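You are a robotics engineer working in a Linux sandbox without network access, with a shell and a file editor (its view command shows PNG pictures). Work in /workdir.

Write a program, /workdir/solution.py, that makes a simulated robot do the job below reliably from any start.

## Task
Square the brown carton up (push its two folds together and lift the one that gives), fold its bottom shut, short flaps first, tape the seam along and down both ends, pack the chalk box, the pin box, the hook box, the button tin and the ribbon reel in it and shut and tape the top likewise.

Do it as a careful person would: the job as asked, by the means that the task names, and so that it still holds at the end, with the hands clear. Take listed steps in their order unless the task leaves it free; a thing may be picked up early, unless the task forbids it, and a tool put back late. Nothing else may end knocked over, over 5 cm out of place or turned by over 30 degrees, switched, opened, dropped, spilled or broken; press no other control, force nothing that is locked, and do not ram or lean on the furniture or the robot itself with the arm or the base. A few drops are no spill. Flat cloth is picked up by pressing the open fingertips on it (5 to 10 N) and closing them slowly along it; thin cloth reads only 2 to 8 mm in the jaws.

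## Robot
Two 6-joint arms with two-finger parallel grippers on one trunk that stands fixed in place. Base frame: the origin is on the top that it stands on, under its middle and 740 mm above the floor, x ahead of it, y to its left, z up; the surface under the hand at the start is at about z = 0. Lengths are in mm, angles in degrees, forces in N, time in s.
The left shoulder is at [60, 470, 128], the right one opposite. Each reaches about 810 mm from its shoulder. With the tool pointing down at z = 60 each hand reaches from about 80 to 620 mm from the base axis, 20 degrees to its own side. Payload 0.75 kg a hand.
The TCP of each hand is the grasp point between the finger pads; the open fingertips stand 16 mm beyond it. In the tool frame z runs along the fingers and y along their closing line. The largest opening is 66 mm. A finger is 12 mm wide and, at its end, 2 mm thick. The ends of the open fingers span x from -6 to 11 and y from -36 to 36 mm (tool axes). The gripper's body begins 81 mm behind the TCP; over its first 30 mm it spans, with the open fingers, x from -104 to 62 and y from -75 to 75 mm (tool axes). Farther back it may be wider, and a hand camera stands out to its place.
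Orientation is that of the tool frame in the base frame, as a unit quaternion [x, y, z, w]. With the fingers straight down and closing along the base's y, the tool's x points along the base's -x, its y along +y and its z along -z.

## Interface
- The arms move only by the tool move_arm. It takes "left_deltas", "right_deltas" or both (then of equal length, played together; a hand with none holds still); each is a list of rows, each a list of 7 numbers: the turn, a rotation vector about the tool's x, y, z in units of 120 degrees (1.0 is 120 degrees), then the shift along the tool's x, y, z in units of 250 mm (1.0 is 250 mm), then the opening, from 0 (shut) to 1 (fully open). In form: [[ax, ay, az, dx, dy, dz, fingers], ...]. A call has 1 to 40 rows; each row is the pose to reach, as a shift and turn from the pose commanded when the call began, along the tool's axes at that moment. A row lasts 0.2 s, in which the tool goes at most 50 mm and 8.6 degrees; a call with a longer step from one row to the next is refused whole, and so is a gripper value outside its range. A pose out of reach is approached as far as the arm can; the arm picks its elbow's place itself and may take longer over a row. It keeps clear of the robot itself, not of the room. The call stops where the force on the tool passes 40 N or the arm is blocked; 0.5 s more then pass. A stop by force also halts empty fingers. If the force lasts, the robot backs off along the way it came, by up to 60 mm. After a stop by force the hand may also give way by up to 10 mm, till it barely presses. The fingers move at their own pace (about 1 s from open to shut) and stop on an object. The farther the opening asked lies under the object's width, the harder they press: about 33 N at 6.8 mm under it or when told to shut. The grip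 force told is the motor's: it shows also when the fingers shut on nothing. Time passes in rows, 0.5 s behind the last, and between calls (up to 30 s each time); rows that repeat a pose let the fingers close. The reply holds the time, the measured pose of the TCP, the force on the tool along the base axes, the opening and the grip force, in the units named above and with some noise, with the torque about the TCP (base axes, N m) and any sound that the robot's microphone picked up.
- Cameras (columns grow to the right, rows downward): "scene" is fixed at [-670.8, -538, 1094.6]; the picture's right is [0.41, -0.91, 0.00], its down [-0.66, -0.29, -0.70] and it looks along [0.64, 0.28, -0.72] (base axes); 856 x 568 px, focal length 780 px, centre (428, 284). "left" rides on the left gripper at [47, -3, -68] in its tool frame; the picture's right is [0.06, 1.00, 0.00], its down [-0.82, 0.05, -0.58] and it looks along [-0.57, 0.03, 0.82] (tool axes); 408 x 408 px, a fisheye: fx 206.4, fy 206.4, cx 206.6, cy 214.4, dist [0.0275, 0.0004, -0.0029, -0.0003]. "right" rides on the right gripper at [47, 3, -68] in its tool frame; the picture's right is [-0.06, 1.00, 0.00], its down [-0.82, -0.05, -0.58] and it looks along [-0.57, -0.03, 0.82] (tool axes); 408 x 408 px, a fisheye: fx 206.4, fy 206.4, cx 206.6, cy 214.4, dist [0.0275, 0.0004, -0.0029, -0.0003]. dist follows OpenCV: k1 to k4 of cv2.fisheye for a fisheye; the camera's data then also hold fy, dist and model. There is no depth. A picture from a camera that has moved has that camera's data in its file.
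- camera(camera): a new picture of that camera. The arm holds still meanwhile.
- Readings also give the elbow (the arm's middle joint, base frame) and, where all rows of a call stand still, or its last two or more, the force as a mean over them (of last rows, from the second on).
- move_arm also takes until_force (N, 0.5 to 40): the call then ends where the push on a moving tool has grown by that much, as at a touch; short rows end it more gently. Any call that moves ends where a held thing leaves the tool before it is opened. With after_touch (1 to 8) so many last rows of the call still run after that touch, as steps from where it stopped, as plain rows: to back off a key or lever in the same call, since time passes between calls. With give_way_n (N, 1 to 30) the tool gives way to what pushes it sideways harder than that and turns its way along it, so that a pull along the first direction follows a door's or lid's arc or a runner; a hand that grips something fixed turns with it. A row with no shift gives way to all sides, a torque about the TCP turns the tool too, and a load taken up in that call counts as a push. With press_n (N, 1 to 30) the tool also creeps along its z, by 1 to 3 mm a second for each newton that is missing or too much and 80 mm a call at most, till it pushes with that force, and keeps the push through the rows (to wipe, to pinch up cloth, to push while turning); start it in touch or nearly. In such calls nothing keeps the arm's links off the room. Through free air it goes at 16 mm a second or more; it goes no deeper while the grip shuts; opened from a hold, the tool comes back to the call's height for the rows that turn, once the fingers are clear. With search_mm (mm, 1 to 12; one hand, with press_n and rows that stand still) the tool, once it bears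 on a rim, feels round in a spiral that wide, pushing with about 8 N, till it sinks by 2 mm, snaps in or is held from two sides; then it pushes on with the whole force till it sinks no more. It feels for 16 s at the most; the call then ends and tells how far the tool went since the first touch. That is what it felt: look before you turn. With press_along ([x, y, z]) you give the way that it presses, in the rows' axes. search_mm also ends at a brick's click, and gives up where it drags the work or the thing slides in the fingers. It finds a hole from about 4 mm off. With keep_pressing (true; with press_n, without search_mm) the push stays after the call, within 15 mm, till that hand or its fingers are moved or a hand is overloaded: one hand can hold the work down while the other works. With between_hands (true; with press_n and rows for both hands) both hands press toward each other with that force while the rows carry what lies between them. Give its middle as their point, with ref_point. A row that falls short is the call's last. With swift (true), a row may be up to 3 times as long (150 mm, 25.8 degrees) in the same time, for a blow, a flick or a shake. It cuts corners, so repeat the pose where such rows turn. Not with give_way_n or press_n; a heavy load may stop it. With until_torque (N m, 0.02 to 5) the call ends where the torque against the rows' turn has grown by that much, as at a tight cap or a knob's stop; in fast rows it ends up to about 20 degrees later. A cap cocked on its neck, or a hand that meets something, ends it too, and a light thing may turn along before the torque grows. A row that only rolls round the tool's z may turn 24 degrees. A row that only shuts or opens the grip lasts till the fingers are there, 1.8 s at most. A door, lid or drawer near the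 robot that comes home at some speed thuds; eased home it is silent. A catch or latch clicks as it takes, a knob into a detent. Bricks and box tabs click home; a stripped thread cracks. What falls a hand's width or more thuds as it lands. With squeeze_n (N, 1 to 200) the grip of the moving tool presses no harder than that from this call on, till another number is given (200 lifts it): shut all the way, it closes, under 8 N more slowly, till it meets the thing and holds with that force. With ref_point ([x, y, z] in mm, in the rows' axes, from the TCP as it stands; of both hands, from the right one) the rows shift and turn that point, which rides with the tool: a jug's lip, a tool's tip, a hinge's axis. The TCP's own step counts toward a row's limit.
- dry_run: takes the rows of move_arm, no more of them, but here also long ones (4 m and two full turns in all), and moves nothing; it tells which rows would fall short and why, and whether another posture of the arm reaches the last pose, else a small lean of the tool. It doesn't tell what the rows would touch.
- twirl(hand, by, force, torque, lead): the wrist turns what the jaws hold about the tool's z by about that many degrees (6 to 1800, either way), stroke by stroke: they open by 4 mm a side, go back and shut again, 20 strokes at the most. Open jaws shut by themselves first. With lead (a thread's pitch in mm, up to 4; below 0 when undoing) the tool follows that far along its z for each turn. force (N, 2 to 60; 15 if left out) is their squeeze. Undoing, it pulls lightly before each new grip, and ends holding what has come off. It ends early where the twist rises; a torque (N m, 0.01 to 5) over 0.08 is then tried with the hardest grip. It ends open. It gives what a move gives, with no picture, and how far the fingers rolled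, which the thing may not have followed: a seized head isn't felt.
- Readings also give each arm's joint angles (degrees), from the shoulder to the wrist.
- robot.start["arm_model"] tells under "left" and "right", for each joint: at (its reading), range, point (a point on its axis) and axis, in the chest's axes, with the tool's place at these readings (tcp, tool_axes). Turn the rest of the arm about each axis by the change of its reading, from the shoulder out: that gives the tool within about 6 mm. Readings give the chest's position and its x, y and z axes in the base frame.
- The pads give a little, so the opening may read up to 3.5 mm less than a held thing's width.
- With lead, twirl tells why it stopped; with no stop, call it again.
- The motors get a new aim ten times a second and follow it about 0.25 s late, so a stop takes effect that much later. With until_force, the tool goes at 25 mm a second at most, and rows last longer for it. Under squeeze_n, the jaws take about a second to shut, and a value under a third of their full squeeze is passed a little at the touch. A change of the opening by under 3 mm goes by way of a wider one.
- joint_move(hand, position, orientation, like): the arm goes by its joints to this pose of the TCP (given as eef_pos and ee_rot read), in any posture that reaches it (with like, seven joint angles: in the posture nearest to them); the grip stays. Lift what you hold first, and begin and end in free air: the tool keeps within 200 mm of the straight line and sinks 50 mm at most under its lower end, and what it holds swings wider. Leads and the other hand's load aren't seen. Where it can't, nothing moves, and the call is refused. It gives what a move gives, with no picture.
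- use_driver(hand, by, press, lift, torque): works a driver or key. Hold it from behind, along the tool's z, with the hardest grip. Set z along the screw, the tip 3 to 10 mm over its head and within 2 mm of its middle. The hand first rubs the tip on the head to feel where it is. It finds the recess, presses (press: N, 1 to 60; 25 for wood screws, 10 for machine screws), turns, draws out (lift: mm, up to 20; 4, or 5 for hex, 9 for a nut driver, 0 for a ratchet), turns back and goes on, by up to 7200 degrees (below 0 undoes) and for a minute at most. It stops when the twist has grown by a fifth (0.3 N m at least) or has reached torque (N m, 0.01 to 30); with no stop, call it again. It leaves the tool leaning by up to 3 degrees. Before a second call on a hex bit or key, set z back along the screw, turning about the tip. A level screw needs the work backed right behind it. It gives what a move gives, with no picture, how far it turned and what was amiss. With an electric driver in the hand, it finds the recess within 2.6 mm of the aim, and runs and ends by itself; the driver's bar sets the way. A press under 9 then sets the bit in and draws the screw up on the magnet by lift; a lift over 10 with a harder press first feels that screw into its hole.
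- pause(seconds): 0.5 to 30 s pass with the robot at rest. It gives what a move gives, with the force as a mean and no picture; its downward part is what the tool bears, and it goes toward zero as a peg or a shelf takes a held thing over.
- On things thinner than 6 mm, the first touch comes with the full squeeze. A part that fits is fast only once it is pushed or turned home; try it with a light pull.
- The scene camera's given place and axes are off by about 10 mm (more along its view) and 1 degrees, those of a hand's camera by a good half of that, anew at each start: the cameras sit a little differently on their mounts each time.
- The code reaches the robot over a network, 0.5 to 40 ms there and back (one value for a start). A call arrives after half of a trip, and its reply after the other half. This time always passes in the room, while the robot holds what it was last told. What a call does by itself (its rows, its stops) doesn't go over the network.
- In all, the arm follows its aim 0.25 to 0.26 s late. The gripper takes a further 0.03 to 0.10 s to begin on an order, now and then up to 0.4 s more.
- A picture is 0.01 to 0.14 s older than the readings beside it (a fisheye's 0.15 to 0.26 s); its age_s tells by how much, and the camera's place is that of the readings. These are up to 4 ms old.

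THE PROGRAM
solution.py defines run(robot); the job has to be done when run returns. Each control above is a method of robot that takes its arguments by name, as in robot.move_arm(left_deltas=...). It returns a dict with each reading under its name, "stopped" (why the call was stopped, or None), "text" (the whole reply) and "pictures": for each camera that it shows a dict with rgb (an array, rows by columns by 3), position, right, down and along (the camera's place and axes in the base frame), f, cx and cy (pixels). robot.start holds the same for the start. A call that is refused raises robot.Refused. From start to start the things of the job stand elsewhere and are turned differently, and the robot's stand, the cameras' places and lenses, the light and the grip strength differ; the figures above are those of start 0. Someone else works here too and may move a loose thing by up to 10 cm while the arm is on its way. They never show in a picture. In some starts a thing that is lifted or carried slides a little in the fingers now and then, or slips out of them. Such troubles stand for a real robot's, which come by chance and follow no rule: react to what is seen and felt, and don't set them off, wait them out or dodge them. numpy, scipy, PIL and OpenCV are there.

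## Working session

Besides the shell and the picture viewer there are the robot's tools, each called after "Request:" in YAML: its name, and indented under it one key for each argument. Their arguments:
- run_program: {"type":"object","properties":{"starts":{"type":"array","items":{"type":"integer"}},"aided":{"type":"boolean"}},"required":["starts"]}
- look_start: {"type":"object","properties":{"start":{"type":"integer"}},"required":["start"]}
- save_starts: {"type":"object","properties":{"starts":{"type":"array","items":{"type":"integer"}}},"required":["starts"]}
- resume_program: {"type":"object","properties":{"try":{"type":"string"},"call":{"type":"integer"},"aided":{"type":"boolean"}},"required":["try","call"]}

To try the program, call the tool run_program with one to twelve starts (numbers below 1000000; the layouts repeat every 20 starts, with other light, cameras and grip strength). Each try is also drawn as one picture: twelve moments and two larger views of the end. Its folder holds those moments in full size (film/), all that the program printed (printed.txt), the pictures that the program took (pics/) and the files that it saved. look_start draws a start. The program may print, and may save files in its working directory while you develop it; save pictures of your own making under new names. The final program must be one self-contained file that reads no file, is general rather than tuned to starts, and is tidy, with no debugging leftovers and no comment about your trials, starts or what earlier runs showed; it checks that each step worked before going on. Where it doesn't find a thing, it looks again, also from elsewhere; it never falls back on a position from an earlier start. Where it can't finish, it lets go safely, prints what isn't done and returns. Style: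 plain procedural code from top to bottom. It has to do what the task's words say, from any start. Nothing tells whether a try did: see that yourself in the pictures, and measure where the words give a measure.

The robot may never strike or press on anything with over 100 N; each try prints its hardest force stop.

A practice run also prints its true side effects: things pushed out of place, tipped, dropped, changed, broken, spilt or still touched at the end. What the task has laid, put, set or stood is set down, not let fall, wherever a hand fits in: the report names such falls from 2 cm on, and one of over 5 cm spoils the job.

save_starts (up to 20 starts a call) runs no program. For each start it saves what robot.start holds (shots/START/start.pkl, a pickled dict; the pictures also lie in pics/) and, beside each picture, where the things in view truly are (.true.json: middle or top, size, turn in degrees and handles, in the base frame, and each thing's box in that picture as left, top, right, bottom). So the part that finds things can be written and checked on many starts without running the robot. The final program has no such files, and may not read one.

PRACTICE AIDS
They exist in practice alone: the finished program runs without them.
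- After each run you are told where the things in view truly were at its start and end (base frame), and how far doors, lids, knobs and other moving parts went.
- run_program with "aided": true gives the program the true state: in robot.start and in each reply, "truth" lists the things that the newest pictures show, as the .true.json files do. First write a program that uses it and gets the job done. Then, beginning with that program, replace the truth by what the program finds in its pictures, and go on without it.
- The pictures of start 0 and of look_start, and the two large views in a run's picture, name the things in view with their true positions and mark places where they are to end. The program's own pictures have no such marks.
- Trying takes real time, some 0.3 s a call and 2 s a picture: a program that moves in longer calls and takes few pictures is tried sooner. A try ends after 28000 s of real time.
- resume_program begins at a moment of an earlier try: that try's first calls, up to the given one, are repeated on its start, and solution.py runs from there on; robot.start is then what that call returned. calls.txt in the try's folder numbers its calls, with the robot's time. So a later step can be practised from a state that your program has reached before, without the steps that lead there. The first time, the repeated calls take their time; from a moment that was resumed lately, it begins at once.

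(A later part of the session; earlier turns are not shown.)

```bash
cd /workdir; cat dev/lib0.py dev/lib1.py
```

```text
import numpy as np, cv2, pickle, time
from scipy.spatial.transform import Rotation as Rot
np.set_printoptions(precision=1, suppress=True, linewidth=200)
def unit(v):
    v=np.asarray(v,float); return v/np.linalg.norm(v)
def frame(z,x):
    z=unit(z); x=np.asarray(x,float); x=unit(x-z*(x@z)); return np.column_stack([x,np.cross(z,x),z])
def rot(axis,deg): return Rot.from_rotvec(unit(axis)*np.radians(deg)).as_matrix()
DOWN=frame([0,0,-1],[-1,0,0])
class S: pass
def init(robot):
    S.robot=robot; S.last=robot.start; S.cmd={}; S.grip={}
    for h in ('left','right'):
        S.cmd[h]=meas(h); S.grip[h]=min(1,S.last[h+'_width']/66)
def meas(h):
    return np.array(S.last[h+'_eef_pos'],float), Rot.from_quat(S.last[h+'_ee_rot']).as_matrix()
def interp(a,b,n):
    rv=Rot.from_matrix(a[1].T@b[1]).as_rotvec()
    return [(a[0]+(b[0]-a[0])*k/n, a[1]@Rot.from_rotvec(rv*k/n).as_matrix()) for k in range(1,n+1)]
def steps(a,b,mm=30,deg=7):
    return max(1,int(np.ceil(max(np.linalg.norm(b[0]-a[0])/mm, np.degrees(Rot.from_matrix(a[1].T@b[1]).magnitude())/deg))))
def play(paths,**kw):
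    n=max(len(p) for p in paths.values())
    paths={h:p+[p[-1]]*(n-len(p)) for h,p in paths.items()}
    for i in range(0,n,40):
        args={}
        for h,p in paths.items():
            p0,R0=S.cmd[h]; rows=[]
            for q in p[i:i+40]:
                g=q[2] if len(q)>2 else S.grip[h]
                rows.append([float(v) for v in list(np.degrees(Rot.from_matrix(R0.T@q[1]).as_rotvec())/120)+list(R0.T@(q[0]-p0)/250)+[g]])
            args[h+'_deltas']=rows
        S.last=S.robot.move_arm(**args,**kw)
        for h,p in paths.items():
            q=p[i:i+40][-1]; S.cmd[h]=(q[0],q[1]); S.grip[h]=args[h+'_deltas'][-1][6]
        if S.last['stopped']:
            (0 if 'as much as was asked' in S.last['stopped'] else print('STOPPED',S.last['stopped'][:110]))
            for h in paths: S.cmd[h]=meas(h)
            return False
    return True
def go(h,p,R=None,g=None,mm=30,deg=7,hold=0,**kw):
    b=(np.array(p,float),S.cmd[h][1] if R is None else R)
    if g is not None: S.grip[h]=g
    path=interp(S.cmd[h],b,steps(S.cmd[h],b,mm,deg))+[b]*hold
    return play({h:path},**kw)
def rep(h,tag=''):
    p,R=meas(h); c=S.cmd[h]
    print(tag,h,'t',S.last['time_s'],'cmd',c[0],'err',p-c[0],'rot',np.degrees(Rot.from_matrix(R@c[1].T).as_rotvec()),'F',S.last[h+'_contact_force'],'w',S.last[h+'_width'],'q',S.last[h+'_joint angles'])
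L1=np.hypot(60,300); L2=300.; L3=199.7; A0=np.degrees(np.arctan2(60,300))
LO=np.array([-175,-104,2,-175,-105,-175.]); HI=np.array([175,70,178,175,126,175.])
def shoulder(h): return np.array([60,470 if h=='left' else -470,128.])
def ik(h,p,R,ref=None):
    s=-1 if h=='left' else 1
    w=np.array(p)-R[:,2]*L3-shoulder(h); d=np.linalg.norm(w)
    if d>L1+L2-0.5: return None
    az=np.degrees(np.arctan2(w[1],w[0])); pol=np.degrees(np.arctan2(np.hypot(w[0],w[1]),w[2]))
    a=np.degrees(np.arccos(np.clip((L1*L1+d*d-L2*L2)/(2*L1*d),-1,1))); b=np.degrees(np.arccos(np.clip((L2*L2+d*d-L1*L1)/(2*L2*d),-1,1)))
    q2=pol-a-A0; q4=pol+b-q2
    F=rot([0,0,1],az)@rot([0,1,0],q2+q4)
    M=F.T@R
    out=[]
    for sg in (1,-1):
        q6=sg*np.degrees(np.arccos(np.clip(M[2,2],-1,1)))
        q5=np.degrees(np.arctan2(sg*M[1,2],sg*M[0,2])); q7=np.degrees(np.arctan2(sg*M[2,1],-sg*M[2,0]))
        out.append(np.array([s*az,q2,q4,s*q5,q6,s*q7]))
    if ref is None: return out[0]
    return min(out,key=lambda q:np.abs(q-ref).sum())
LOG=[]
def snap(c):
    r=S.robot.camera(camera=c)
    LOG.append(dict(cam=c,pic=r['pictures'][c],truth=r.get('truth'),read={k:v for k,v in S.last.items() if k not in('pictures','truth','text')}))
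    S.truth={t['name']:t for t in r.get('truth',[])}
    return r['pictures'][c]
def both(a,b,mm=40,deg=8,hold=0,**kw):
    a=(np.array(a[0],float),a[1]); b=(np.array(b[0],float),b[1])
    n=max(steps(S.cmd['left'],a,mm,deg),steps(S.cmd['right'],b,mm,deg))
    return play({'left':interp(S.cmd['left'],a,n)+[a]*hold,'right':interp(S.cmd['right'],b,n)+[b]*hold},**kw)
def tr(): return {t['name']:t for t in S.last.get('truth',[])}
def st(tag=''):
    T=tr(); s=' '.join(f"{n[13:].replace(' flap','').replace('bottom','B').replace('top','T').replace(' ','')}={t['now']:.0f}" for n,t in T.items() if 'now' in t)
    c=T.get('brown carton inside',{}); c2=T.get('brown carton',{})
    print(tag,'|',s,'|',c.get('top'),c.get('yaw'),c2.get('centre'),c2.get('tilt'))
def fr(h):
    p,R=meas(h); I=lambda v:','.join(str(int(round(x))) for x in v); return f"{h[0]} {I(p)} e {I(p-S.cmd[h][0])} F {I(S.last[h+'_contact_force'])} |"
Z=np.array([0,0,1.])
STD=('time_s','left_eef','left_ee_','left_con','left_ft','left_wid','left_grip','left_joint','left_elb','right_eef','right_ee_','right_con','right_ft','right_wid','right_grip','right_joint','right_elb','chest','left_mean','right_mean','stops so far','stopped in','left joints','right joints')
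def extra(r=None):
    r=r or S.last
    return ' // '.join(l for l in r['text'].split('\n') if not l.startswith(STD))
def dry(h,poses):
    p0,R0=S.cmd[h]
    rows=[[float(v) for v in list(np.degrees(Rot.from_matrix(R0.T@q[1]).as_rotvec())/120)+list(R0.T@(q[0]-p0)/250)+[S.grip[h]]] for q in poses]
    return S.robot.dry_run(**{h+'_deltas':rows})
def fk(h,q):
    s=-1 if h=='left' else 1
    A=rot([0,0,1],s*q[0])@rot([0,1,0],q[1]); F=A@rot([0,1,0],q[2]); R=F@rot([0,0,1],s*q[3])@rot([0,1,0],q[4])@rot([0,0,1],s*q[5])
    return shoulder(h)+A@[60,0,300]+F[:,2]*L2+R[:,2]*L3,R
def joints(h): q=S.last[h+'_joint angles']; return np.array(q[:2]+q[3:],float)
def jpath(h,p,R,mm=40,deg=7.5,start=None,q1=None):
    a=start or S.cmd[h]
    q0=ik(h,a[0],a[1],joints(h))
    if q0 is None: q0=joints(h)
    if q1 is None: q1=ik(h,p,R)
    assert q1 is not None and (q1>LO).all() and (q1<HI).all(),(h,p,q1)
    n=1
    while True:
        P=[a]+[fk(h,q0+(q1-q0)*k/n) for k in range(1,n+1)]
        if all(steps(x,y,mm,deg)==1 for x,y in zip(P,P[1:])): return P[1:]
        n+=1
def jgo(h,p,R,hold=0,**kw):
    P=jpath(h,np.array(p,float),R); return play({h:P+P[-1:]*hold},**kw)
def jboth(a,b,hold=0):
    P=jpath('left',np.array(a[0],float),a[1]); Q=jpath('right',np.array(b[0],float),b[1]); return play({'left':P+P[-1:]*hold,'right':Q+Q[-1:]*hold})
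_play=play
def play(paths,**kw):
    ok=_play(paths,**kw)
    e=extra()
    if e: print('  note:',e[:300])
    for h in paths:
        if h+' hand out of reach' in e: S.cmd[h]=meas(h)
    return ok
def cframe():
    t=tr()['brown carton inside']; a=np.radians(t['yaw']); u=np.array([np.cos(a),np.sin(a),0]); v=np.cross(Z,u)
    return np.array(t['top'])*[1,1,0]+v*40,u,v
def touch(h,d,dist=50,f=4):
    ok=go(h,S.cmd[h][0]+unit(d)*dist,mm=5,until_force=f); return meas(h)[0]
def tilted(d,deg,x): return frame(unit(d)*np.sin(np.radians(deg))-Z*np.cos(np.radians(deg)),x)
ML=[]
_play2=play
def play(paths,**kw):
    ok=_play2(paths,**kw)
    ML.append(dict(cmd=dict(S.cmd),ok=ok,moved=list(paths),read={k:v for k,v in S.last.items() if k not in('pictures','text')}))
    return ok
def done():
    pickle.dump(LOG,open('log.pkl','wb')); pickle.dump(ML,open('ml.pkl','wb'))
def save(c,n,k=2):
    im=snap(c)['rgb']; cv2.imwrite(n+'.png',cv2.resize(im[:,:,::-1],None,fx=k,fy=k,interpolation=cv2.INTER_CUBIC))
def ang(n='left wall'): return tr().get('brown carton '+n,{}).get('now')
MP={'brown carton':('centre',(0,0,-77)),'brown carton back wall':('centre',(0,0,77)),'brown carton left wall':('centre',(-112,0,0)),'brown carton right wall':('centre',(112,0,0)),'brown carton inside':('top',(0,-40,0))}
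for _e,_s in (('top',1),('bottom',-1)):
    for _n,_p in (('front',(0,45.5,-77)),('back',(0,45.5,77)),('left',(-112,41.5,0)),('right',(112,41.5,0))): MP[f'brown carton {_n} {_e} flap']=('pivot',(_p[0],_p[1]*_s,_p[2]))
def cpose():
    T=tr(); A=[];B=[]
    for n,(k,p) in MP.items():
        if n in T and k in T[n] and 'inside' not in n: A.append(p); B.append(T[n][k])
    A=np.array(A,float);B=np.array(B,float); R=Rot.align_vectors(B-B.mean(0),A-A.mean(0))[0].as_matrix()
    return B.mean(0)-R@A.mean(0),R
def cs(tag=''):
    T=tr(); s=' '.join(f"{n[13]}{n.split()[-2][0].upper() if 'flap' in n else 'W'}={t['now']:.0f}" for n,t in sorted(T.items()) if 'now' in t and n[13:] not in('back wall',) and (abs(t['now'])>3))
    try: c,R=cpose(); print(tag,'c',np.round(c).astype(int),'yaw',round(np.degrees(np.arctan2(-R[1,0],-R[0,0]))),'v',np.round(R[:,1],2).tolist(),s)
    except Exception as e: print(tag,s)
X=np.array([1.,0,0]); Y=np.array([0,1.,0])
def settle(*hands,n=1,tol=1.5):
    for k in range(n):
        tg={h:S.cmd[h] for h in hands}
        if all(np.linalg.norm(meas(h)[0]-tg[h][0])<tol for h in hands): return
        for h in hands: S.cmd[h]=meas(h)
        play({h:interp(S.cmd[h],tg[h],steps(S.cmd[h],tg[h])+1) for h in hands})
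def way(h,pts,mm=30,deg=7):
    out=[]; a=S.cmd[h]
    for b in pts:
        seg=interp(a,b,steps(a,b,mm,deg)); out+=[s+tuple(b[2:]) for s in seg]; a=b
    return out
def ways(L,R,mm=30,deg=7,hold=0,**kw):
    oa=[];ob=[]; a=S.cmd['left']; b=S.cmd['right']
    for p,q in zip(L,R):
        n=max(steps(a,p,mm,deg),steps(b,q,mm,deg))
        oa+=[s+tuple(p[2:]) for s in interp(a,p,n)]; ob+=[s+tuple(q[2:]) for s in interp(b,q,n)]; a=p;b=q
    return play({'left':oa+oa[-1:]*hold,'right':ob+ob[-1:]*hold},**kw)
def look():
    snap('scene'); S.last=S.robot.pause(seconds=0.5)
def sframe():
    c,C=cpose(); a=unit(C[:,0]*[1,1,0]); a=a*np.sign(a[0]); return c*[1,1,0],a,np.cross(Z,a)
def rad(d): return np.radians(d)
def sin(d): return np.sin(np.radians(d))
def cos(d): return np.cos(np.radians(d))
def tipat(p,R): return np.array(p,float)-R[:,2]*16,R
ITEMS=['chalk box','pin box','hook box','button tin','ribbon reel']
```

```bash
cd /workdir; for f in e14 f1 e16 f2 f3 e24 f4 e25; do echo "#### $f"; cat dev/$f.py; done
```

```text
#### e14
def run(robot):
    init(robot)
    T=tr(); b=T['trimmings board']; B=rot(Z,b['yaw']); bc=np.array(b['centre'])*[1,1,0]
    cells=[bc+B@[i*85,j*42,0] for i in(-1,1) for j in(-1,1)]
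    m=max(cells,key=lambda p:min(np.linalg.norm(p[:2]-T[n]['centre'][:2]) for n in ITEMS))
    R=frame(-Z,B[:,0]*-np.sign(B[1,0]))
    c,u,v=cframe(); m2=c+40*u; R2=rot(Z,60)@DOWN
    jboth((m+Z*90,R),(m2+Z*80,R2)); go('left',m+Z*45); settle('left'); p=touch('left',-Z)
    go('left',p-Z*10,hold=1); print(fr('left'))
    go('left',p-Z*10+np.array([215,275,0])-bc,mm=15,hold=1); print(fr('left')); go('left',S.cmd['left'][0]+Z*150)
    print(tr()['trimmings board']['centre'],tr()['trimmings board']['yaw'])
    go('right',m2+Z*40);p=touch('right',-Z,60)
    go('right',p-Z*1,hold=2)
    go('right',[220,-152,p[2]-5],rot(Z,8)@R2,mm=15,hold=2)
    go('right',S.cmd['right'][0]+Z*120); jgo("right",[250,-380,150],DOWN)
    c,u,v=cframe(); print(c,u)
    fl=c-110*u; frr=c+261*u; hinge=c+110*u
    RL=tilted(u,42,-v); RR=tilted(-u,15,-v)
    S.grip['left']=0; S.grip['right']=0
    pl=fl-u*9-RL[:,2]*16; pr=frr+u*14-RR[:,2]*16
    jboth((pl+Z*100,RL),(pr+Z*100,RR))
    both((pl+Z*20,RL),(pr+Z*20,RR),hold=2)
    pl[2]=touch('left',-Z)[2]-4
    pr[2]=touch('right',-Z)[2]+2
    both((pl,RL),(pr,RR),hold=2); print(fr('left'),fr('right'))
    pl=pl+u*12; pr=pr-u*12; pl0=pl.copy(); pr0=pr.copy()
    for k in range(12):
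        both((pl,RL),(pr,RR),mm=5,hold=1)
        if S.last['right_contact_force'][1]<-20: break
        pl=pl+u*2-v*2.5; pr=pr-u*2+Z*0.5
    print(fr('left'),fr('right'))
    dl=pl-pl0; pr0=meas('right')[0]; dr=pr-pr0
    for th in (5,8,12,20,30,45,60,75,90):
        w=np.clip(1.3-th/30,0.2,1); a=np.radians(th)
        both((pl0+dl*w,RL),(pr0+dr*w+150*(u*(np.cos(a)-1)+Z*(np.sin(a)-0.035)),RR),mm=8,hold=1); print(th,ang(),end='; ')
    if ang()<60: return
    pr,RR=S.cmd['right']; tip=meas('right')[0]+RR[:,2]*16
    R2=tilted(-u,-22,-v)
    corner=tip-u*6; corner[2]=157; hinge=corner-Z*153; off=np.array(u*-4-Z*10)
    def P(a,dz=0): return tipat(hinge+153*(u*cos(a)+Z*sin(a))+off+Z*dz,R2)
    go('right',*P(92),deg=4); print(ang(),fr('right'))
    go('right',*P(98,-4),hold=1); print(ang(),fr('right'))
    go('left',S.cmd['left'][0]-u*10+Z*50,mm=15); go('left',S.cmd['left'][0]-u*70+Z*120); jgo('left',[300,300,250],DOWN); print(ang(),fr('right'),cframe()[0])
    for a in (105,115,125,135,142):
        go('right',*P(a,-8),mm=10,hold=1); print(a,ang(),fr('right'),cframe()[0])
    S.last=robot.pause(seconds=2)
    play({'right':[P(a,max(-8,(110-a)*0.5)) for a in range(138,74,-4)]}); print('rel',ang())
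    S.grip['right']=1
    go('right',S.cmd['right'][0]+[0,-60,80]); look(); cs()
    c,C=cpose(); u,v,w=C.T
    t=12; psi=35
    zc=np.array([-sin(psi)*cos(t),cos(psi)*cos(t),-sin(t)])
    Rt=frame(zc,[1,0,0]); pt=np.array([15,-100,77])
    p,R=c+C@pt,C@Rt
    jgo('right',p-R[:,2]*70+[0,-80,60],R); go('right',p-R[:,2]*70); go('right',p,hold=1); print(fr('right'))
    go('right',p,g=0,mm=3,hold=5); print(fr('right'),S.last['right_width']); cs()
    c1=np.array([220,-40,0]); yaw=-115-np.degrees(np.arctan2(v[1],v[0])); pts=[]
    for k in range(1,7):
        a=min(1,k/4); b=max(0,(k-1)/5)
        Ck=rot(Z,yaw*b)@rot(u,-90*a)@C
        ck=c+(c1-c)*k/6; ck[2]=120*abs(Ck[2,1])+79*abs(Ck[2,2])+20
        pts.append((ck+Ck@pt,Ck@rot([1,0,0],t*min(1,k/3))@Rt))
    play({'right':way('right',pts,20,6)}); cs()
    go('right',S.cmd['right'][0]-Z*18,mm=6,hold=1); cs()
    go('right',S.cmd['right'][0],g=0.6,hold=4); cs()
    go('right',S.cmd['right'][0]+Z*60); look(); cs()
    flaps(162)
    done()
#### f1
up=lambda q,d:(q[0]+Z*d,q[1])
def shorts(hs):
    c,a,b=sframe(); S.grip['left']=S.grip['right']=0.8
    def Q(s,th,r=55):
        o=a*s
        return tipat(c+o*110+Z*hs+r*(Z*cos(th)-o*sin(th))+8*(o*cos(th)+Z*sin(th)*0.5),tilted(-o,np.interp(th,[0,80],[10,25]),-o))
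    jboth(up(Q(-1,-22),45),up(Q(1,-22),45)); both(Q(-1,-22),Q(1,-22)); settle('left','right')
    for th in (0,20,45,70,90,105):
        L=np.linspace(th-10,th,2)
        ways([Q(-1,t) for t in L],[Q(1,t) for t in L],mm=8,hold=1); print(fr('left'),fr('right')); cs(str(th))
    ways([Q(-1,t) for t in(70,45,20)]+[up(Q(-1,0),40)],[Q(1,t) for t in(70,45,20)]+[up(Q(1,0),40)],mm=15); look(); cs('rel')
    c,a,b=sframe(); S.grip['left']=S.grip['right']=0
    def Q(s,th,r=52):
        o=a*s; tau=np.interp(th,[90,140],[20,10])
        z=unit(-Z-o*np.tan(rad(tau))+s*b*np.tan(rad(22)))
        return tipat(c+o*110+Z*hs+s*b*28+r*(Z*cos(th)-o*sin(th))+4*(o*cos(th)+Z*sin(th)),frame(z,-s*b))
    jboth(up(Q(-1,35),50),up(Q(1,35),50)); both(Q(-1,35),Q(1,35)); settle('left','right')
    for th in (70,90,110,130,145):
        L=np.linspace(th-15,th,2)
        ways([Q(-1,t) for t in L],[Q(1,t) for t in L],mm=8,hold=1); print(fr('left'),fr('right')); cs(str(th))
    S.last=S.robot.pause(seconds=2)
    ways([Q(-1,120),up(Q(-1,100),10),up(Q(-1,90),120)],[Q(1,120),up(Q(1,100),10),up(Q(1,90),120)],mm=15); look(); cs('rel')
def longs(hs):
    c,a,b=sframe(); S.grip['left']=S.grip['right']=1
    def Q(s,th,r=55):
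        o=b*s
        return tipat(c+o*75+Z*(hs+4)+r*(Z*cos(th)-o*sin(th))+5*(o*cos(th)+Z*sin(th)),tilted(-o,45,o))
    both(up((S.cmd['left'][0]+b*90,S.cmd['left'][1]),10),up((S.cmd['right'][0]-b*90,S.cmd['right'][1]),10))
    jboth(up(Q(1,-25),60),up(Q(-1,-25),60)); both(Q(1,-25),Q(-1,-25)); settle('left','right')
    for th in (0,20,45,70,90,98):
        L=np.linspace(th-8,th,2)
        ways([Q(1,t) for t in L],[Q(-1,t) for t in L],mm=8,hold=1); print(fr('left'),fr('right')); cs(str(th))
    S.last=S.robot.pause(seconds=2)
    ways([Q(1,t) for t in(70,45,20)]+[up(Q(1,0),50)],[Q(-1,t) for t in(70,45,20)]+[up(Q(-1,0),50)],mm=15); look(); cs('rel')
#### e16
def run(robot):
    init(robot); look(); hs=162
    c,a,b=sframe(); S.grip['left']=S.grip['right']=0
    def Q(s,th,r=50):
        o=a*s; tau=np.interp(th,[90,150],[20,4])
        z=unit(-Z-o*np.tan(rad(tau))+s*b*np.tan(rad(24)))
        return tipat(c+o*110+Z*hs+s*b*30+r*(Z*cos(th)-o*sin(th))+3*(o*cos(th)+Z*sin(th)),frame(z,-s*b))
    jboth(up(Q(-1,35),50),up(Q(1,35),50)); both(Q(-1,35),Q(1,35)); settle('left','right')
    for hold in (1,10,30):
        L=range(70,131,15)
        ways([Q(-1,t) for t in L],[Q(1,t) for t in L],mm=8,hold=1); cs('130')
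        if hold==1: settle('left','right'); cs('130s')
        for th in (140,150,160):
            both(Q(-1,th),Q(1,th),mm=8,hold=1); print(fr('left'),fr('right')); cs(str(th))
        S.last=S.robot.pause(seconds=hold)
        ways([Q(-1,135),Q(-1,110),up(Q(-1,70),20)],[Q(1,135),Q(1,110),up(Q(1,70),20)],mm=15); cs('rel'); S.last=S.robot.pause(seconds=5); cs('rel5')
    done()
#### f2
def longs(hs,c1,yaw1):
    c,a,b=sframe(); S.grip['left']=S.grip['right']=0.85
    yaw0=np.degrees(np.arctan2(a[1],a[0]))
    def Q(s,th,k=1,r=55):
        R=rot(Z,yaw0+(yaw1-yaw0)*k); o=R[:,1]*s
        return tipat(c+(c1-c)*k+R[:,0]*10+o*75+Z*(hs+4)+r*(Z*cos(th)-o*sin(th))+8*(o*cos(th)+Z*sin(th)),tilted(-o,45,o))
    both(up((S.cmd['left'][0]+b*90,S.cmd['left'][1]),10),up((S.cmd['right'][0]-b*90,S.cmd['right'][1]),10))
    jboth(up(Q(1,-25,0),60),up(Q(-1,-25,0),60)); both(Q(1,-25,0),Q(-1,-25,0)); settle('left','right')
    for th,k in ((0,0),(30,0),(35,0.5),(40,1),(70,1),(90,1),(100,1),(110,1)):
        both(Q(1,th,k),Q(-1,th,k),mm=8,deg=3,hold=1); print(fr('left'),fr('right'),end=''); cs(str(th))
    S.last=S.robot.pause(seconds=8)
    play({'left':way('left',[Q(1,t) for t in(80,60,35)]+[up(Q(1,0),25)],15)}); cs('rel')
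    c,a,b=sframe()
    out=-a*cos(25)+b*sin(25); e=a*sin(25)+b*cos(25); R=tilted(-out,30,out); S.grip['left']=0.75
    def H(th,dz=0,r=52): return tipat(c-a*68+b*75+Z*(hs+4+dz)+r*(Z*cos(th)-b*sin(th))+8*(b*cos(th)+Z*sin(th))-e*26,R)
    go('left',S.cmd['left'][0]+b*40-a*40+Z*20); go('left',*up(H(25),20)); settle('left')
    for th,dz in ((45,0),(70,0),(90,0),(90,-10),(90,-20)):
        go('left',*H(th,dz),mm=8,hold=1); print(fr('left'),end=''); cs(str(th))
    go('right',S.cmd['right'][0]+Z*60-b*60); go('right',S.cmd['right'][0]+Z*60-b*100); look(); print(fr('left'),end=''); cs('held')
def gunpose():
    t=tr().get('red tape gun'); return t and {k:v for k,v in t.items() if k not in('name','size','box')}
#### f3
def tapeinfo():
    return [ {k:v for k,v in t.items() if k!='box'} for n,t in tr().items() if 'tape' in n and 'gun' not in n]
def gunrel():
    t=tr()['red tape gun']; Rg=rot(Z,t['yaw'])@rot(Y,t['tilt']); p,R=meas('right')
    S.Rrel=R.T@Rg; S.prel=R.T@(np.array(t['handles'][0])-p)
def roller(c,a,b):
    t=tr().get('red tape gun')
    if not t: return None
    H=np.array(t['handles'][0]); d=np.array(t['centre'])-H
    e=unit(d); y=unit(np.cross(-b,e)); k=np.arctan2(17,94); Xg=e*np.cos(k)-y*np.sin(k); Yg=e*np.sin(k)+y*np.cos(k)
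    P=H+236*Xg-34*Yg-c
    return np.array([P@a,P@b,P[2],np.degrees(np.arcsin(Xg@a)),np.degrees(np.arcsin(Xg@b))])
def tape(h,c,a,b):
    off=np.zeros(3)
    def G(x,z,lam):
        Rg=rot(b,-lam)@np.column_stack([-Z,a,-b]); R=Rg@S.Rrel.T
        return c+a*x+Z*z+off-Rg@[236,-34,0]-R@S.prel,R
    def mv(x,z,lam,mm=10):
        go('right',*G(x,z,lam),mm=mm,deg=3,hold=1); print((x,z-h,lam),'F',np.round(S.last['right_contact_force']),roller(c,a,b),end=' '); cs()
    return G,mv,off
def takegun():
    S.grip['right']=0.85
    jgo('right',[250,-450,330],DOWN); jgo('right',[230,-660,200],DOWN,hold=1); snap('right')
    t=S.truth.get('red tape gun',dict(handles=[[60,-690,29]],yaw=0)); H=np.array(t['handles'][0]); Xg=rot(Z,t['yaw'])[:,0]
    R=tilted(Xg,39,Xg); p=H+Xg*46; S.gunhome=(p,R)
    jgo('right',p+Z*120,R); go('right',p+Z*40); settle('right'); go('right',p,hold=1); settle('right')
    go('right',p,g=0,hold=8)
    go('right',p+Z*150,mm=15,hold=2); look(); gunrel(); print(gunpose(),S.prel)
def regun(c,a,b,dl=0):
    p,R=meas('right'); r=roller(c,a,b)
    Rg=rot(b,-r[3]+dl)@np.column_stack([-Z,a,-b]); S.Rrel=R.T@Rg; S.prel=R.T@(c+a*r[0]+b*r[1]+Z*r[2]-Rg@[236,-34,0]-p)
#### e24
def run(robot):
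    init(robot); takegun(); c,a,b=sframe(); h=170
    G,mv,off=tape(h,c,a,b)
    def rd():
        p,R=meas('right'); P=p+R@S.prel+R@S.Rrel@[236,-34,0]-c; return np.array([P@a,P@b,P[2]])
    def m(x,z,l):
        go('right',*G(x,h+z,l),mm=8,deg=2.5,hold=1); print((x,z,l),rd().round(),roller(c,a,b).round(),np.round(S.last['right_contact_force']),np.round(sframe()[0][:2]),ang('right bottom flap')); return 'snap' in S.last['text']
    go('right',S.cmd['right'][0]+Z*120)
    p,R=G(100,150,10); p=p+[-30,-230,0]
    jgo('right',p,R); go('right',*G(160,h+25,10)); go('right',*G(155,h-50,5),hold=1); settle('right'); look()
    regun(c,a,b)
    for x,z,l in ((140,-50,5),(100,-50,5),(85,-50,5),(88,-25,5),(90,0,5),(90,14,5),(75,14,8),(60,0,10),(40,-12,10),(0,-12,10)): m(x,z,l)
    R=tilted(-b,48,b); q=tipat(c+a*-10+b*54+Z*(h+3),R); S.grip['left']=1
    p0,R0=S.cmd['left']
    play({'left':way('left',[(p0+Z*50,R0),(p0+Z*50+b*90,R0),up(q,40),up(q,15)])}); settle('left'); go('left',*up(q,-22),mm=8,hold=1)
    save('scene','s0',1)
    off-=b*6
    for x,z,l in ((-40,-15,20),(-80,-15,36),(-100,-10,50),(-108,-2,55),(-114,0,55),(-120,0,55),(-124,-2,55),(-122,-10,55),(-112,-18,55)): m(x,z,l)
    save('scene','s1',1)
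    for x,z,l in ((-100,-26,55),(-92,-36,55),(-90,-50,55)): m(x,z,l)
    save('scene','s2',1)
    for l in (50,46,42,38,34,30):
        if m(-90,-50,l): break
    else:
        for z in (-58,-66,-74,-82):
            if m(-95,z,l): break
    save('scene','s3',1)
    go('right',S.cmd['right'][0]-a*55,mm=10); save('scene','s4',1)
    go('right',S.cmd['right'][0]+Z*90-b*50,mm=15); save('scene','s5',1)
    done()
#### f4
WC=np.array([200,-15,0.]); WYAW=20
def putgun(p,R):
    jgo('right',[200,-400,330],R); jgo('right',p+Z*170,R); go('right',p+Z*70,hold=1); settle('right')
    go('right',p,mm=8,hold=2); print(fr('right'),gunpose()); settle('right'); print(fr('right'),gunpose())
    go('right',p,g=0.8,hold=4); go('right',p+Z*120); print(gunpose())
def flip(c1,yaw1):
    c,a,b=sframe(); yaw0=np.degrees(np.arctan2(a[1],a[0])); S.grip['left']=0; S.grip['right']=1
    def poses(th,z,k,gap):
        F=rot(Z,yaw0+(yaw1-yaw0)*k); a,b=F[:,0],F[:,1]; m=c+(c1-c)*k+Z*z+a*12*sin(th)
        RL=frame(-(b+Z*np.tan(rad(35))+a*np.tan(rad(25))),-Z)@rot(Z,240)
        n=rot(b,-th)@(Z*cos(15)-a*sin(15)); pitch=32*cos(th)
        RR=frame(b*cos(pitch)-n*sin(pitch),n)
        return tipat(m+b*(82+gap),RL),tipat(m-b*(82+gap),RR)
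    l,r=poses(0,115,0,45); jboth(up(l,90),up(r,90)); both(l,r); both(*poses(0,115,0,15)); settle('left','right'); cs('pre')
    for g in (0,-5,-10):
        both(*poses(0,115,0,g),mm=6,hold=1); print(fr('left'),fr('right'))
    for th,z,k in ((0,150,0),(15,180,0.2),(45,190,0.4),(90,190,0.6),(135,190,0.8),(165,120,1),(180,80,1),(180,62,1),(180,50,1)):
        both(*poses(th,z,k,-10),mm=15,deg=6); print(fr('left'),fr('right'),end=''); cs(str(th))
    both(*poses(180,55,1,30),mm=10); l,r=poses(180,55,1,50); both(up(l,150),up(r,150)); look(); cs('flipped')
def spread(hs):
    c,a,b=sframe(); S.grip['left']=S.grip['right']=1
    def Q(s,th,r=52):
        o=b*s
        return tipat(c+o*75+Z*(hs+4)+r*(Z*cos(th)+o*sin(th))+5*(Z*sin(th)-o*cos(th)),tilted(-o,30,o))
    jboth(up(Q(1,-8),60),up(Q(-1,-8),60)); both(Q(1,-8),Q(-1,-8)); settle('left','right')
    for th in (20,45,70,90,110,125):
        L=np.linspace(th-12,th,2)
        ways([Q(1,t) for t in L],[Q(-1,t) for t in L],mm=8,hold=1); print(fr('left'),fr('right'),end=''); cs(str(th))
    S.last=S.robot.pause(seconds=2)
    ways([Q(1,t) for t in(90,60)]+[up(Q(1,40),70)],[Q(-1,t) for t in(90,60)]+[up(Q(-1,40),70)],mm=15); look(); cs('rel')
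#### e25
def run(robot):
    init(robot); S.grip['right']=0; look(); c,a,b=sframe()
    go('left',S.cmd['left'][0]+Z*40,mm=10); go('left',S.cmd['left'][0]+Z*50+b*120)
    putgun(np.array([112.,-702,29]),tilted(X,39,X)); jgo('right',[230,-400,280],DOWN); look()
    flip(WC,WYAW); save('scene','s1',1); spread(95); save('scene','s2',1)
    done()
```

```bash
cd /workdir; for f in fake col cam lay sheet; do echo "#### $f"; cat dev/$f.py; done
```

```text
#### fake
"""kinematic stand-in: python3 dev/fake.py runs/NNN  (state = last ml.pkl entry); reports reach, limits, hand-hand and pole clearance per call"""
import sys,pickle,numpy as np
sys.path.insert(0,'/workdir/dev')
import col
from col import *
class Fake:
    class Refused(Exception): pass
    def __init__(s,read):
        s.r=dict(read); s.n=0
        s.p={h:(np.array(read[h+'_eef_pos']),Rot.from_quat(read[h+'_ee_rot']).as_matrix()) for h in('left','right')}
        s.g={h:read[h+'_width'] for h in s.p}; s.start=s.rep()
    def rep(s):
        r=dict(s.r); r.update(stopped=None,text='',pictures={c:{'rgb':np.zeros((9,9,3),np.uint8)} for c in('scene','left','right')})
        for h,(p,R) in s.p.items():
            r[h+'_eef_pos']=list(p); r[h+'_ee_rot']=list(Rot.from_matrix(R).as_quat()); q=ik(h,p,R); r[h+'_width']=s.g[h]; r[h+'_mean force']=[0,0,0]
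            if q is not None: r[h+'_joint angles']=list(q[:2])+[0]+list(q[2:])
        return r
    def camera(s,camera): return s.rep()
    def pause(s,seconds): return s.rep()
    def move_arm(s,**k):
        s.n+=1; p0=dict(s.p); w=dict(hh=999,pole=999,left=999,right=999); n=len(k.get('left_deltas') or k['right_deltas'])
        for i in range(n):
            for h in s.p:
                if h+'_deltas' in k:
                    r=np.array(k[h+'_deltas'][i]); p,R=p0[h]; s.p[h]=(p+R@r[3:6]*250,R@Rot.from_rotvec(np.radians(r[:3]*120)).as_matrix()); s.g[h]=r[6]*66
            if i%2 and i<n-1: continue
            A={h:armpts(h,*s.p[h],s.g[h]) for h in s.p}
            w['hh']=min(w['hh'],dist(A['left'][0],A['right'][0]))
            for h in s.p: w['pole']=min(w['pole'],dist(A[h][0],POLE)); w[h]=min(w[h],margin(A[h][1]))
        if w['hh']<22 or w['pole']<20 or min(w['left'],w['right'])<6: print('!! call',s.n,{k:round(v) for k,v in w.items()},{h:np.round(s.p[h][0]) for h in s.p})
        return s.rep()
if __name__=='__main__':
    import runpy,os,builtins
    src=sys.argv[1]
    ml=pickle.load(open(src+'/ml.pkl','rb')) if os.path.exists(src+'/ml.pkl') else None
    read=ml[int(sys.argv[2]) if len(sys.argv)>2 else -1]['read']
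    g=runpy.run_path('/workdir/solution.py',init_globals={'print':lambda *a,**k:None}); os.chdir('/tmp')
    f=Fake(read); g['run'](f); print('calls',f.n)
#### col
import numpy as np,sys
sys.path.insert(0,'/workdir/dev')
from lib0 import *
from scipy.spatial import cKDTree
def box(x,y,z,s=8):
    g=[np.linspace(a,b,max(2,int((b-a)/s)+1)) for a,b in (x,y,z)]
    P=np.stack(np.meshgrid(*g,indexing='ij'),-1); m=np.ones(P.shape[:3],bool); m[1:-1,1:-1,1:-1]=False
    return P[m]
def handpts(op=0,fingers=True):
    B=[box((-18,18),(-75,75),(-111,-81)),box((-28,28),(-30,30),(-200,-111)),box((-104,-18),(-21,21),(-130,-81)),box((32,62),(-15,15),(-83,-53))]
    if fingers:
        for z in np.arange(-81,17,8):
            t=2+min(16-z,60)*0.44; w=6+min(16-z,60)*0.27
            for s in (1,-1): B.append(np.array([[x,s*(op/2+y),z] for x in (-w,0,w) for y in (0,t)]))
    return np.vstack(B)
def tube(a,b,r,s=12):
    d=unit(b-a); e=unit(np.cross(d,[0.3,0.5,0.8])); f=np.cross(d,e); L=np.linalg.norm(b-a)
    return np.array([a+d*t+r*(e*np.cos(k)+f*np.sin(k)) for t in np.arange(0,L,s) for k in np.arange(0,6.28,0.6)])
def armpts(h,p,R,op=0,fingers=True):
    q=ik(h,p,R); H=p+handpts(op,fingers)@R.T
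    if q is None: return H,None
    s=-1 if h=='left' else 1; A=rot([0,0,1],s*q[0])@rot([0,1,0],q[1]); e=shoulder(h)+A@[60,0,300]
    return np.vstack([H,tube(e,p-R[:,2]*L3,32),tube(shoulder(h),e,32)]),q
POLE=np.vstack([tube(np.array([8,15,60.]),np.array([-150,15,570.]),25),tube(np.array([0,0,0.]),np.array([0,0,90.]),48)])
def dist(A,B): return cKDTree(A).query(B)[0].min()
def margin(q): return -99 if q is None else min((q-LO).min(),(HI-q).min(),abs(q[4])+5)
#### cam
import numpy as np, cv2
def axes(p): return np.array([p['right'],p['down'],p['along']],float)
def project(p,P):
    q=(np.asarray(P,float)-p['position'])@axes(p).T
    if 'dist' not in p or p.get('dist') is None:
        return np.stack([p['cx']+p['f']*q[...,0]/q[...,2],p['cy']+p['f']*q[...,1]/q[...,2]],-1)
    r=np.hypot(q[...,0],q[...,1])+1e-9; t=np.arctan2(r,q[...,2]); k=p['dist']
    d=t*(1+k[0]*t**2+k[1]*t**4+k[2]*t**6+k[3]*t**8)
    return np.stack([p['cx']+p['f']*d*q[...,0]/r,p['cy']+p['fy']*d*q[...,1]/r],-1)
def topview(p,z,o,X,Y,xr,yr,s=2):
    a=np.arange(xr[0],xr[1],1/s); b=np.arange(yr[1],yr[0],-1/s)
    P=np.array([o[0],o[1],z])+a[None,:,None]*X+b[:,None,None]*Y
    uv=project(p,P).astype(np.float32)
    return cv2.remap(p['rgb'][:,:,::-1].copy(),uv[...,0],uv[...,1],cv2.INTER_CUBIC)
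#### lay
import json,pickle,os,numpy as np,cv2
def truth(s):
    T={}
    for c in ['scene','right','left']:
        for t in json.load(open(f'/workdir/shots/{s}/pics/000_{c}.true.json'))['things']: T[t['name']]=t
    f=f'/workdir/runs/005_start{s}/log.pkl'
    if os.path.exists(f):
        for e in pickle.load(open(f,'rb')):
            for t in e['truth']: T[t['name']]=t
    return T
def R2(d): a=np.radians(d); return np.array([[np.cos(a),-np.sin(a)],[np.sin(a),np.cos(a)]])
def rect(c,sz,yaw): return np.array(c[:2])+(np.array([[1,1],[1,-1],[-1,-1],[-1,1]])*np.array(sz[:2])/2)@R2(yaw).T
if __name__=='__main__':
    W=np.full((4*330,5*400,3),255,np.uint8)
    for s in range(20):
        T=truth(s); ox,oy=(s%5)*400,(s//5)*330
        P=lambda p:(np.atleast_2d(p)[:,::-1]*-0.33+[ox+150,oy+260]).astype(np.int32)
        poly=lambda p,c:cv2.polylines(W,[P(p)],True,c,1,cv2.LINE_AA)
        for g in range(-700,400,100): poly(np.array([[-100,g],[600,g]]),(225,225,225))
        for g in range(-100,700,100): poly(np.array([[g,-700],[g,300]]),(225,225,225))
        for n,t in T.items():
            if 'size' in t and 'centre' in t and n!='brown carton': poly(rect(t['centre'],t['size'],t['yaw']),(0,0,200) if 'gun' in n else (0,0,0))
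        if 'trimmings board' not in T:
            b=T['button tin']; c=np.array(b['centre'][:2])+R2(b['yaw'])@[-92,-48]; poly(rect(c,[300,200],b['yaw']),(0,0,0))
        t=T['brown carton inside']; c=np.array(t['top'][:2])+R2(t['yaw'])@[75,40]
        poly(rect(c,[370,240],t['yaw']),(0,100,200))
        poly(rect([207,-28],[228,158],-20),(0,200,0))
        for p,r in (([0,0],48),([60,-470],100),([60,470],100)): cv2.circle(W,tuple(P(np.array(p))[0]),int(r*.33),(200,0,0))
        cv2.putText(W,str(s),(ox+10,oy+30),0,0.8,(0,0,0))
    cv2.imwrite('dev/a.png',W)
    T=truth(4); print(T['trimmings board'],T['brown carton'],T['red tape gun'])
    for n,t in truth(1).items():
        if 'brown' in n: print({k:v for k,v in t.items() if k not in('moves','shut_open','box')})
#### sheet
import sys,glob
from PIL import Image, ImageDraw
# usage: sheet.py out cols scale files...
out,cols,sc=sys.argv[1],int(sys.argv[2]),float(sys.argv[3]); fs=sys.argv[4:]
ims=[Image.open(f).convert('RGB') for f in fs]
ims=[i.resize((int(i.width*sc),int(i.height*sc)),Image.LANCZOS) for i in ims]
w=max(i.width for i in ims);h=max(i.height for i in ims)
W=Image.new('RGB',(w*cols,h*((len(ims)+cols-1)//cols)))
for k,(i,f) in enumerate(zip(ims,fs)):
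    ImageDraw.Draw(i).text((3,3),f.split('/')[-1],fill=(255,255,0)); W.paste(i,((k%cols)*w,(k//cols)*h))
W.save(out)
```

View /workdir/start0/pics/000_scene.png

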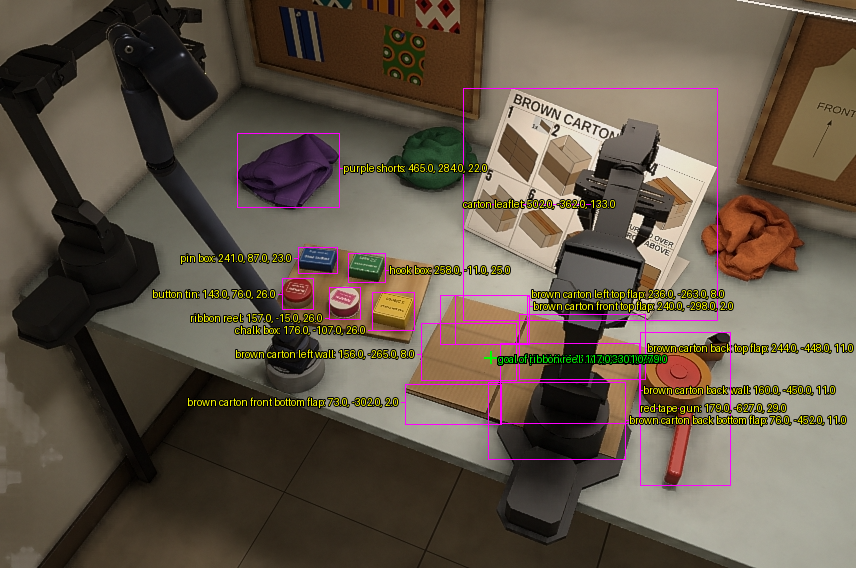

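```bash
cd /workdir; python3 dev/lay.py | cut -c1-420; cp dev/a.png dev/layouts.png; python3 dev/sheet.py dev/a.png 5 0.8 runs/005_start{7,11,16}/pics/00{0_left,0_right,2_left,3_right,5_right}.png
```

```text
{'name': 'trimmings board', 'centre': [229.0, 104.0, 6.0], 'size': [270.0, 200.0, 12.0], 'yaw': 80.0, 'tilt': 0, 'foot_top_z': [0.0, 12.0]} {'name': 'brown carton', 'centre': [188.0, -310.0, 2.0], 'size': [220.0, 91.0, 4.0], 'yaw': -82.0, 'tilt': 0, 'foot_top_z': [0.0, 4.0]} {'name': 'red tape gun', 'centre': [153.0, -637.0, 29.0], 'size': [307.0, 125.0, 58.0], 'yaw': -17.0, 'tilt': 0, 'foot_top_z': [0.0, 58.0], 'han
{'name': 'brown carton inside', 'top': [103.0, -241.0, 79.0], 'size': [208.0, 138.0], 'yaw': -78.0}
{'name': 'brown carton back top flap', 'centre': [255.0, -363.0, 11.0], 'handles': [[284.0, -356.0, 11.0]], 'axis': [-0.21, 0.98, 0.0], 'pivot': [218.0, -370.0, 11.0], 'now': 0.0}
{'name': 'brown carton back wall', 'centre': [173.0, -380.0, 11.0], 'axis': [-0.98, -0.21, 0.0], 'pivot': [196.0, -488.0, 9.0], 'now': 178.0}
{'name': 'brown carton front top flap', 'centre': [224.0, -216.0, 2.0], 'handles': [[253.0, -210.0, 2.0]], 'axis': [0.21, -0.98, 0.0], 'pivot': [187.0, -224.0, 2.0], 'now': 0.0}
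{'name': 'brown carton left top flap', 'centre': [213.0, -182.0, 8.0], 'handles': [[242.0, -176.0, 8.0]], 'axis': [-0.21, 0.98, -0.03], 'pivot': [176.0, -190.0, 8.0], 'now': 0.0}
{'name': 'brown carton left wall', 'centre': [135.0, -199.0, 8.0], 'axis': [-0.98, -0.21, 0.0], 'pivot': [150.0, -272.0, 9.0], 'now': 2.0}
{'name': 'brown carton back bottom flap', 'centre': [91.0, -397.0, 11.0], 'handles': [[69.0, -438.0, 11.0]], 'axis': [0.21, -0.98, 0.0], 'pivot': [128.0, -389.0, 11.0], 'now': 0.0}
{'name': 'brown carton front bottom flap', 'centre': [60.0, -251.0, 2.0], 'handles': [[24.0, -222.0, 2.0]], 'axis': [-0.21, 0.98, 0.0], 'pivot': [97.0, -243.0, 2.0], 'now': 0.0}
{'name': 'brown carton left bottom flap', 'centre': [57.0, -215.0, 8.0], 'handles': [[32.0, -245.0, 9.0]], 'axis': [0.21, -0.98, 0.03], 'pivot': [94.0, -207.0, 8.0], 'now': 0.0}
{'name': 'brown carton', 'centre': [142.0, -233.0, 2.0], 'size': [220.0, 91.0, 4.0], 'yaw': -78.0, 'tilt': 0, 'foot_top_z': [0.0, 4.0]}
{'name': 'brown carton right wall', 'centre': [180.0, -414.0, 4.0], 'axis': [-0.98, -0.21, 0.0], 'pivot': [165.0, -341.0, 4.0], 'now': 2.0}
{'name': 'brown carton right top flap', 'centre': [259.0, -398.0, 4.0], 'handles': [[288.0, -392.0, 4.0]], 'axis': [0.21, -0.98, 0.03], 'pivot': [221.0, -406.0, 4.0], 'now': -0.0}
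```

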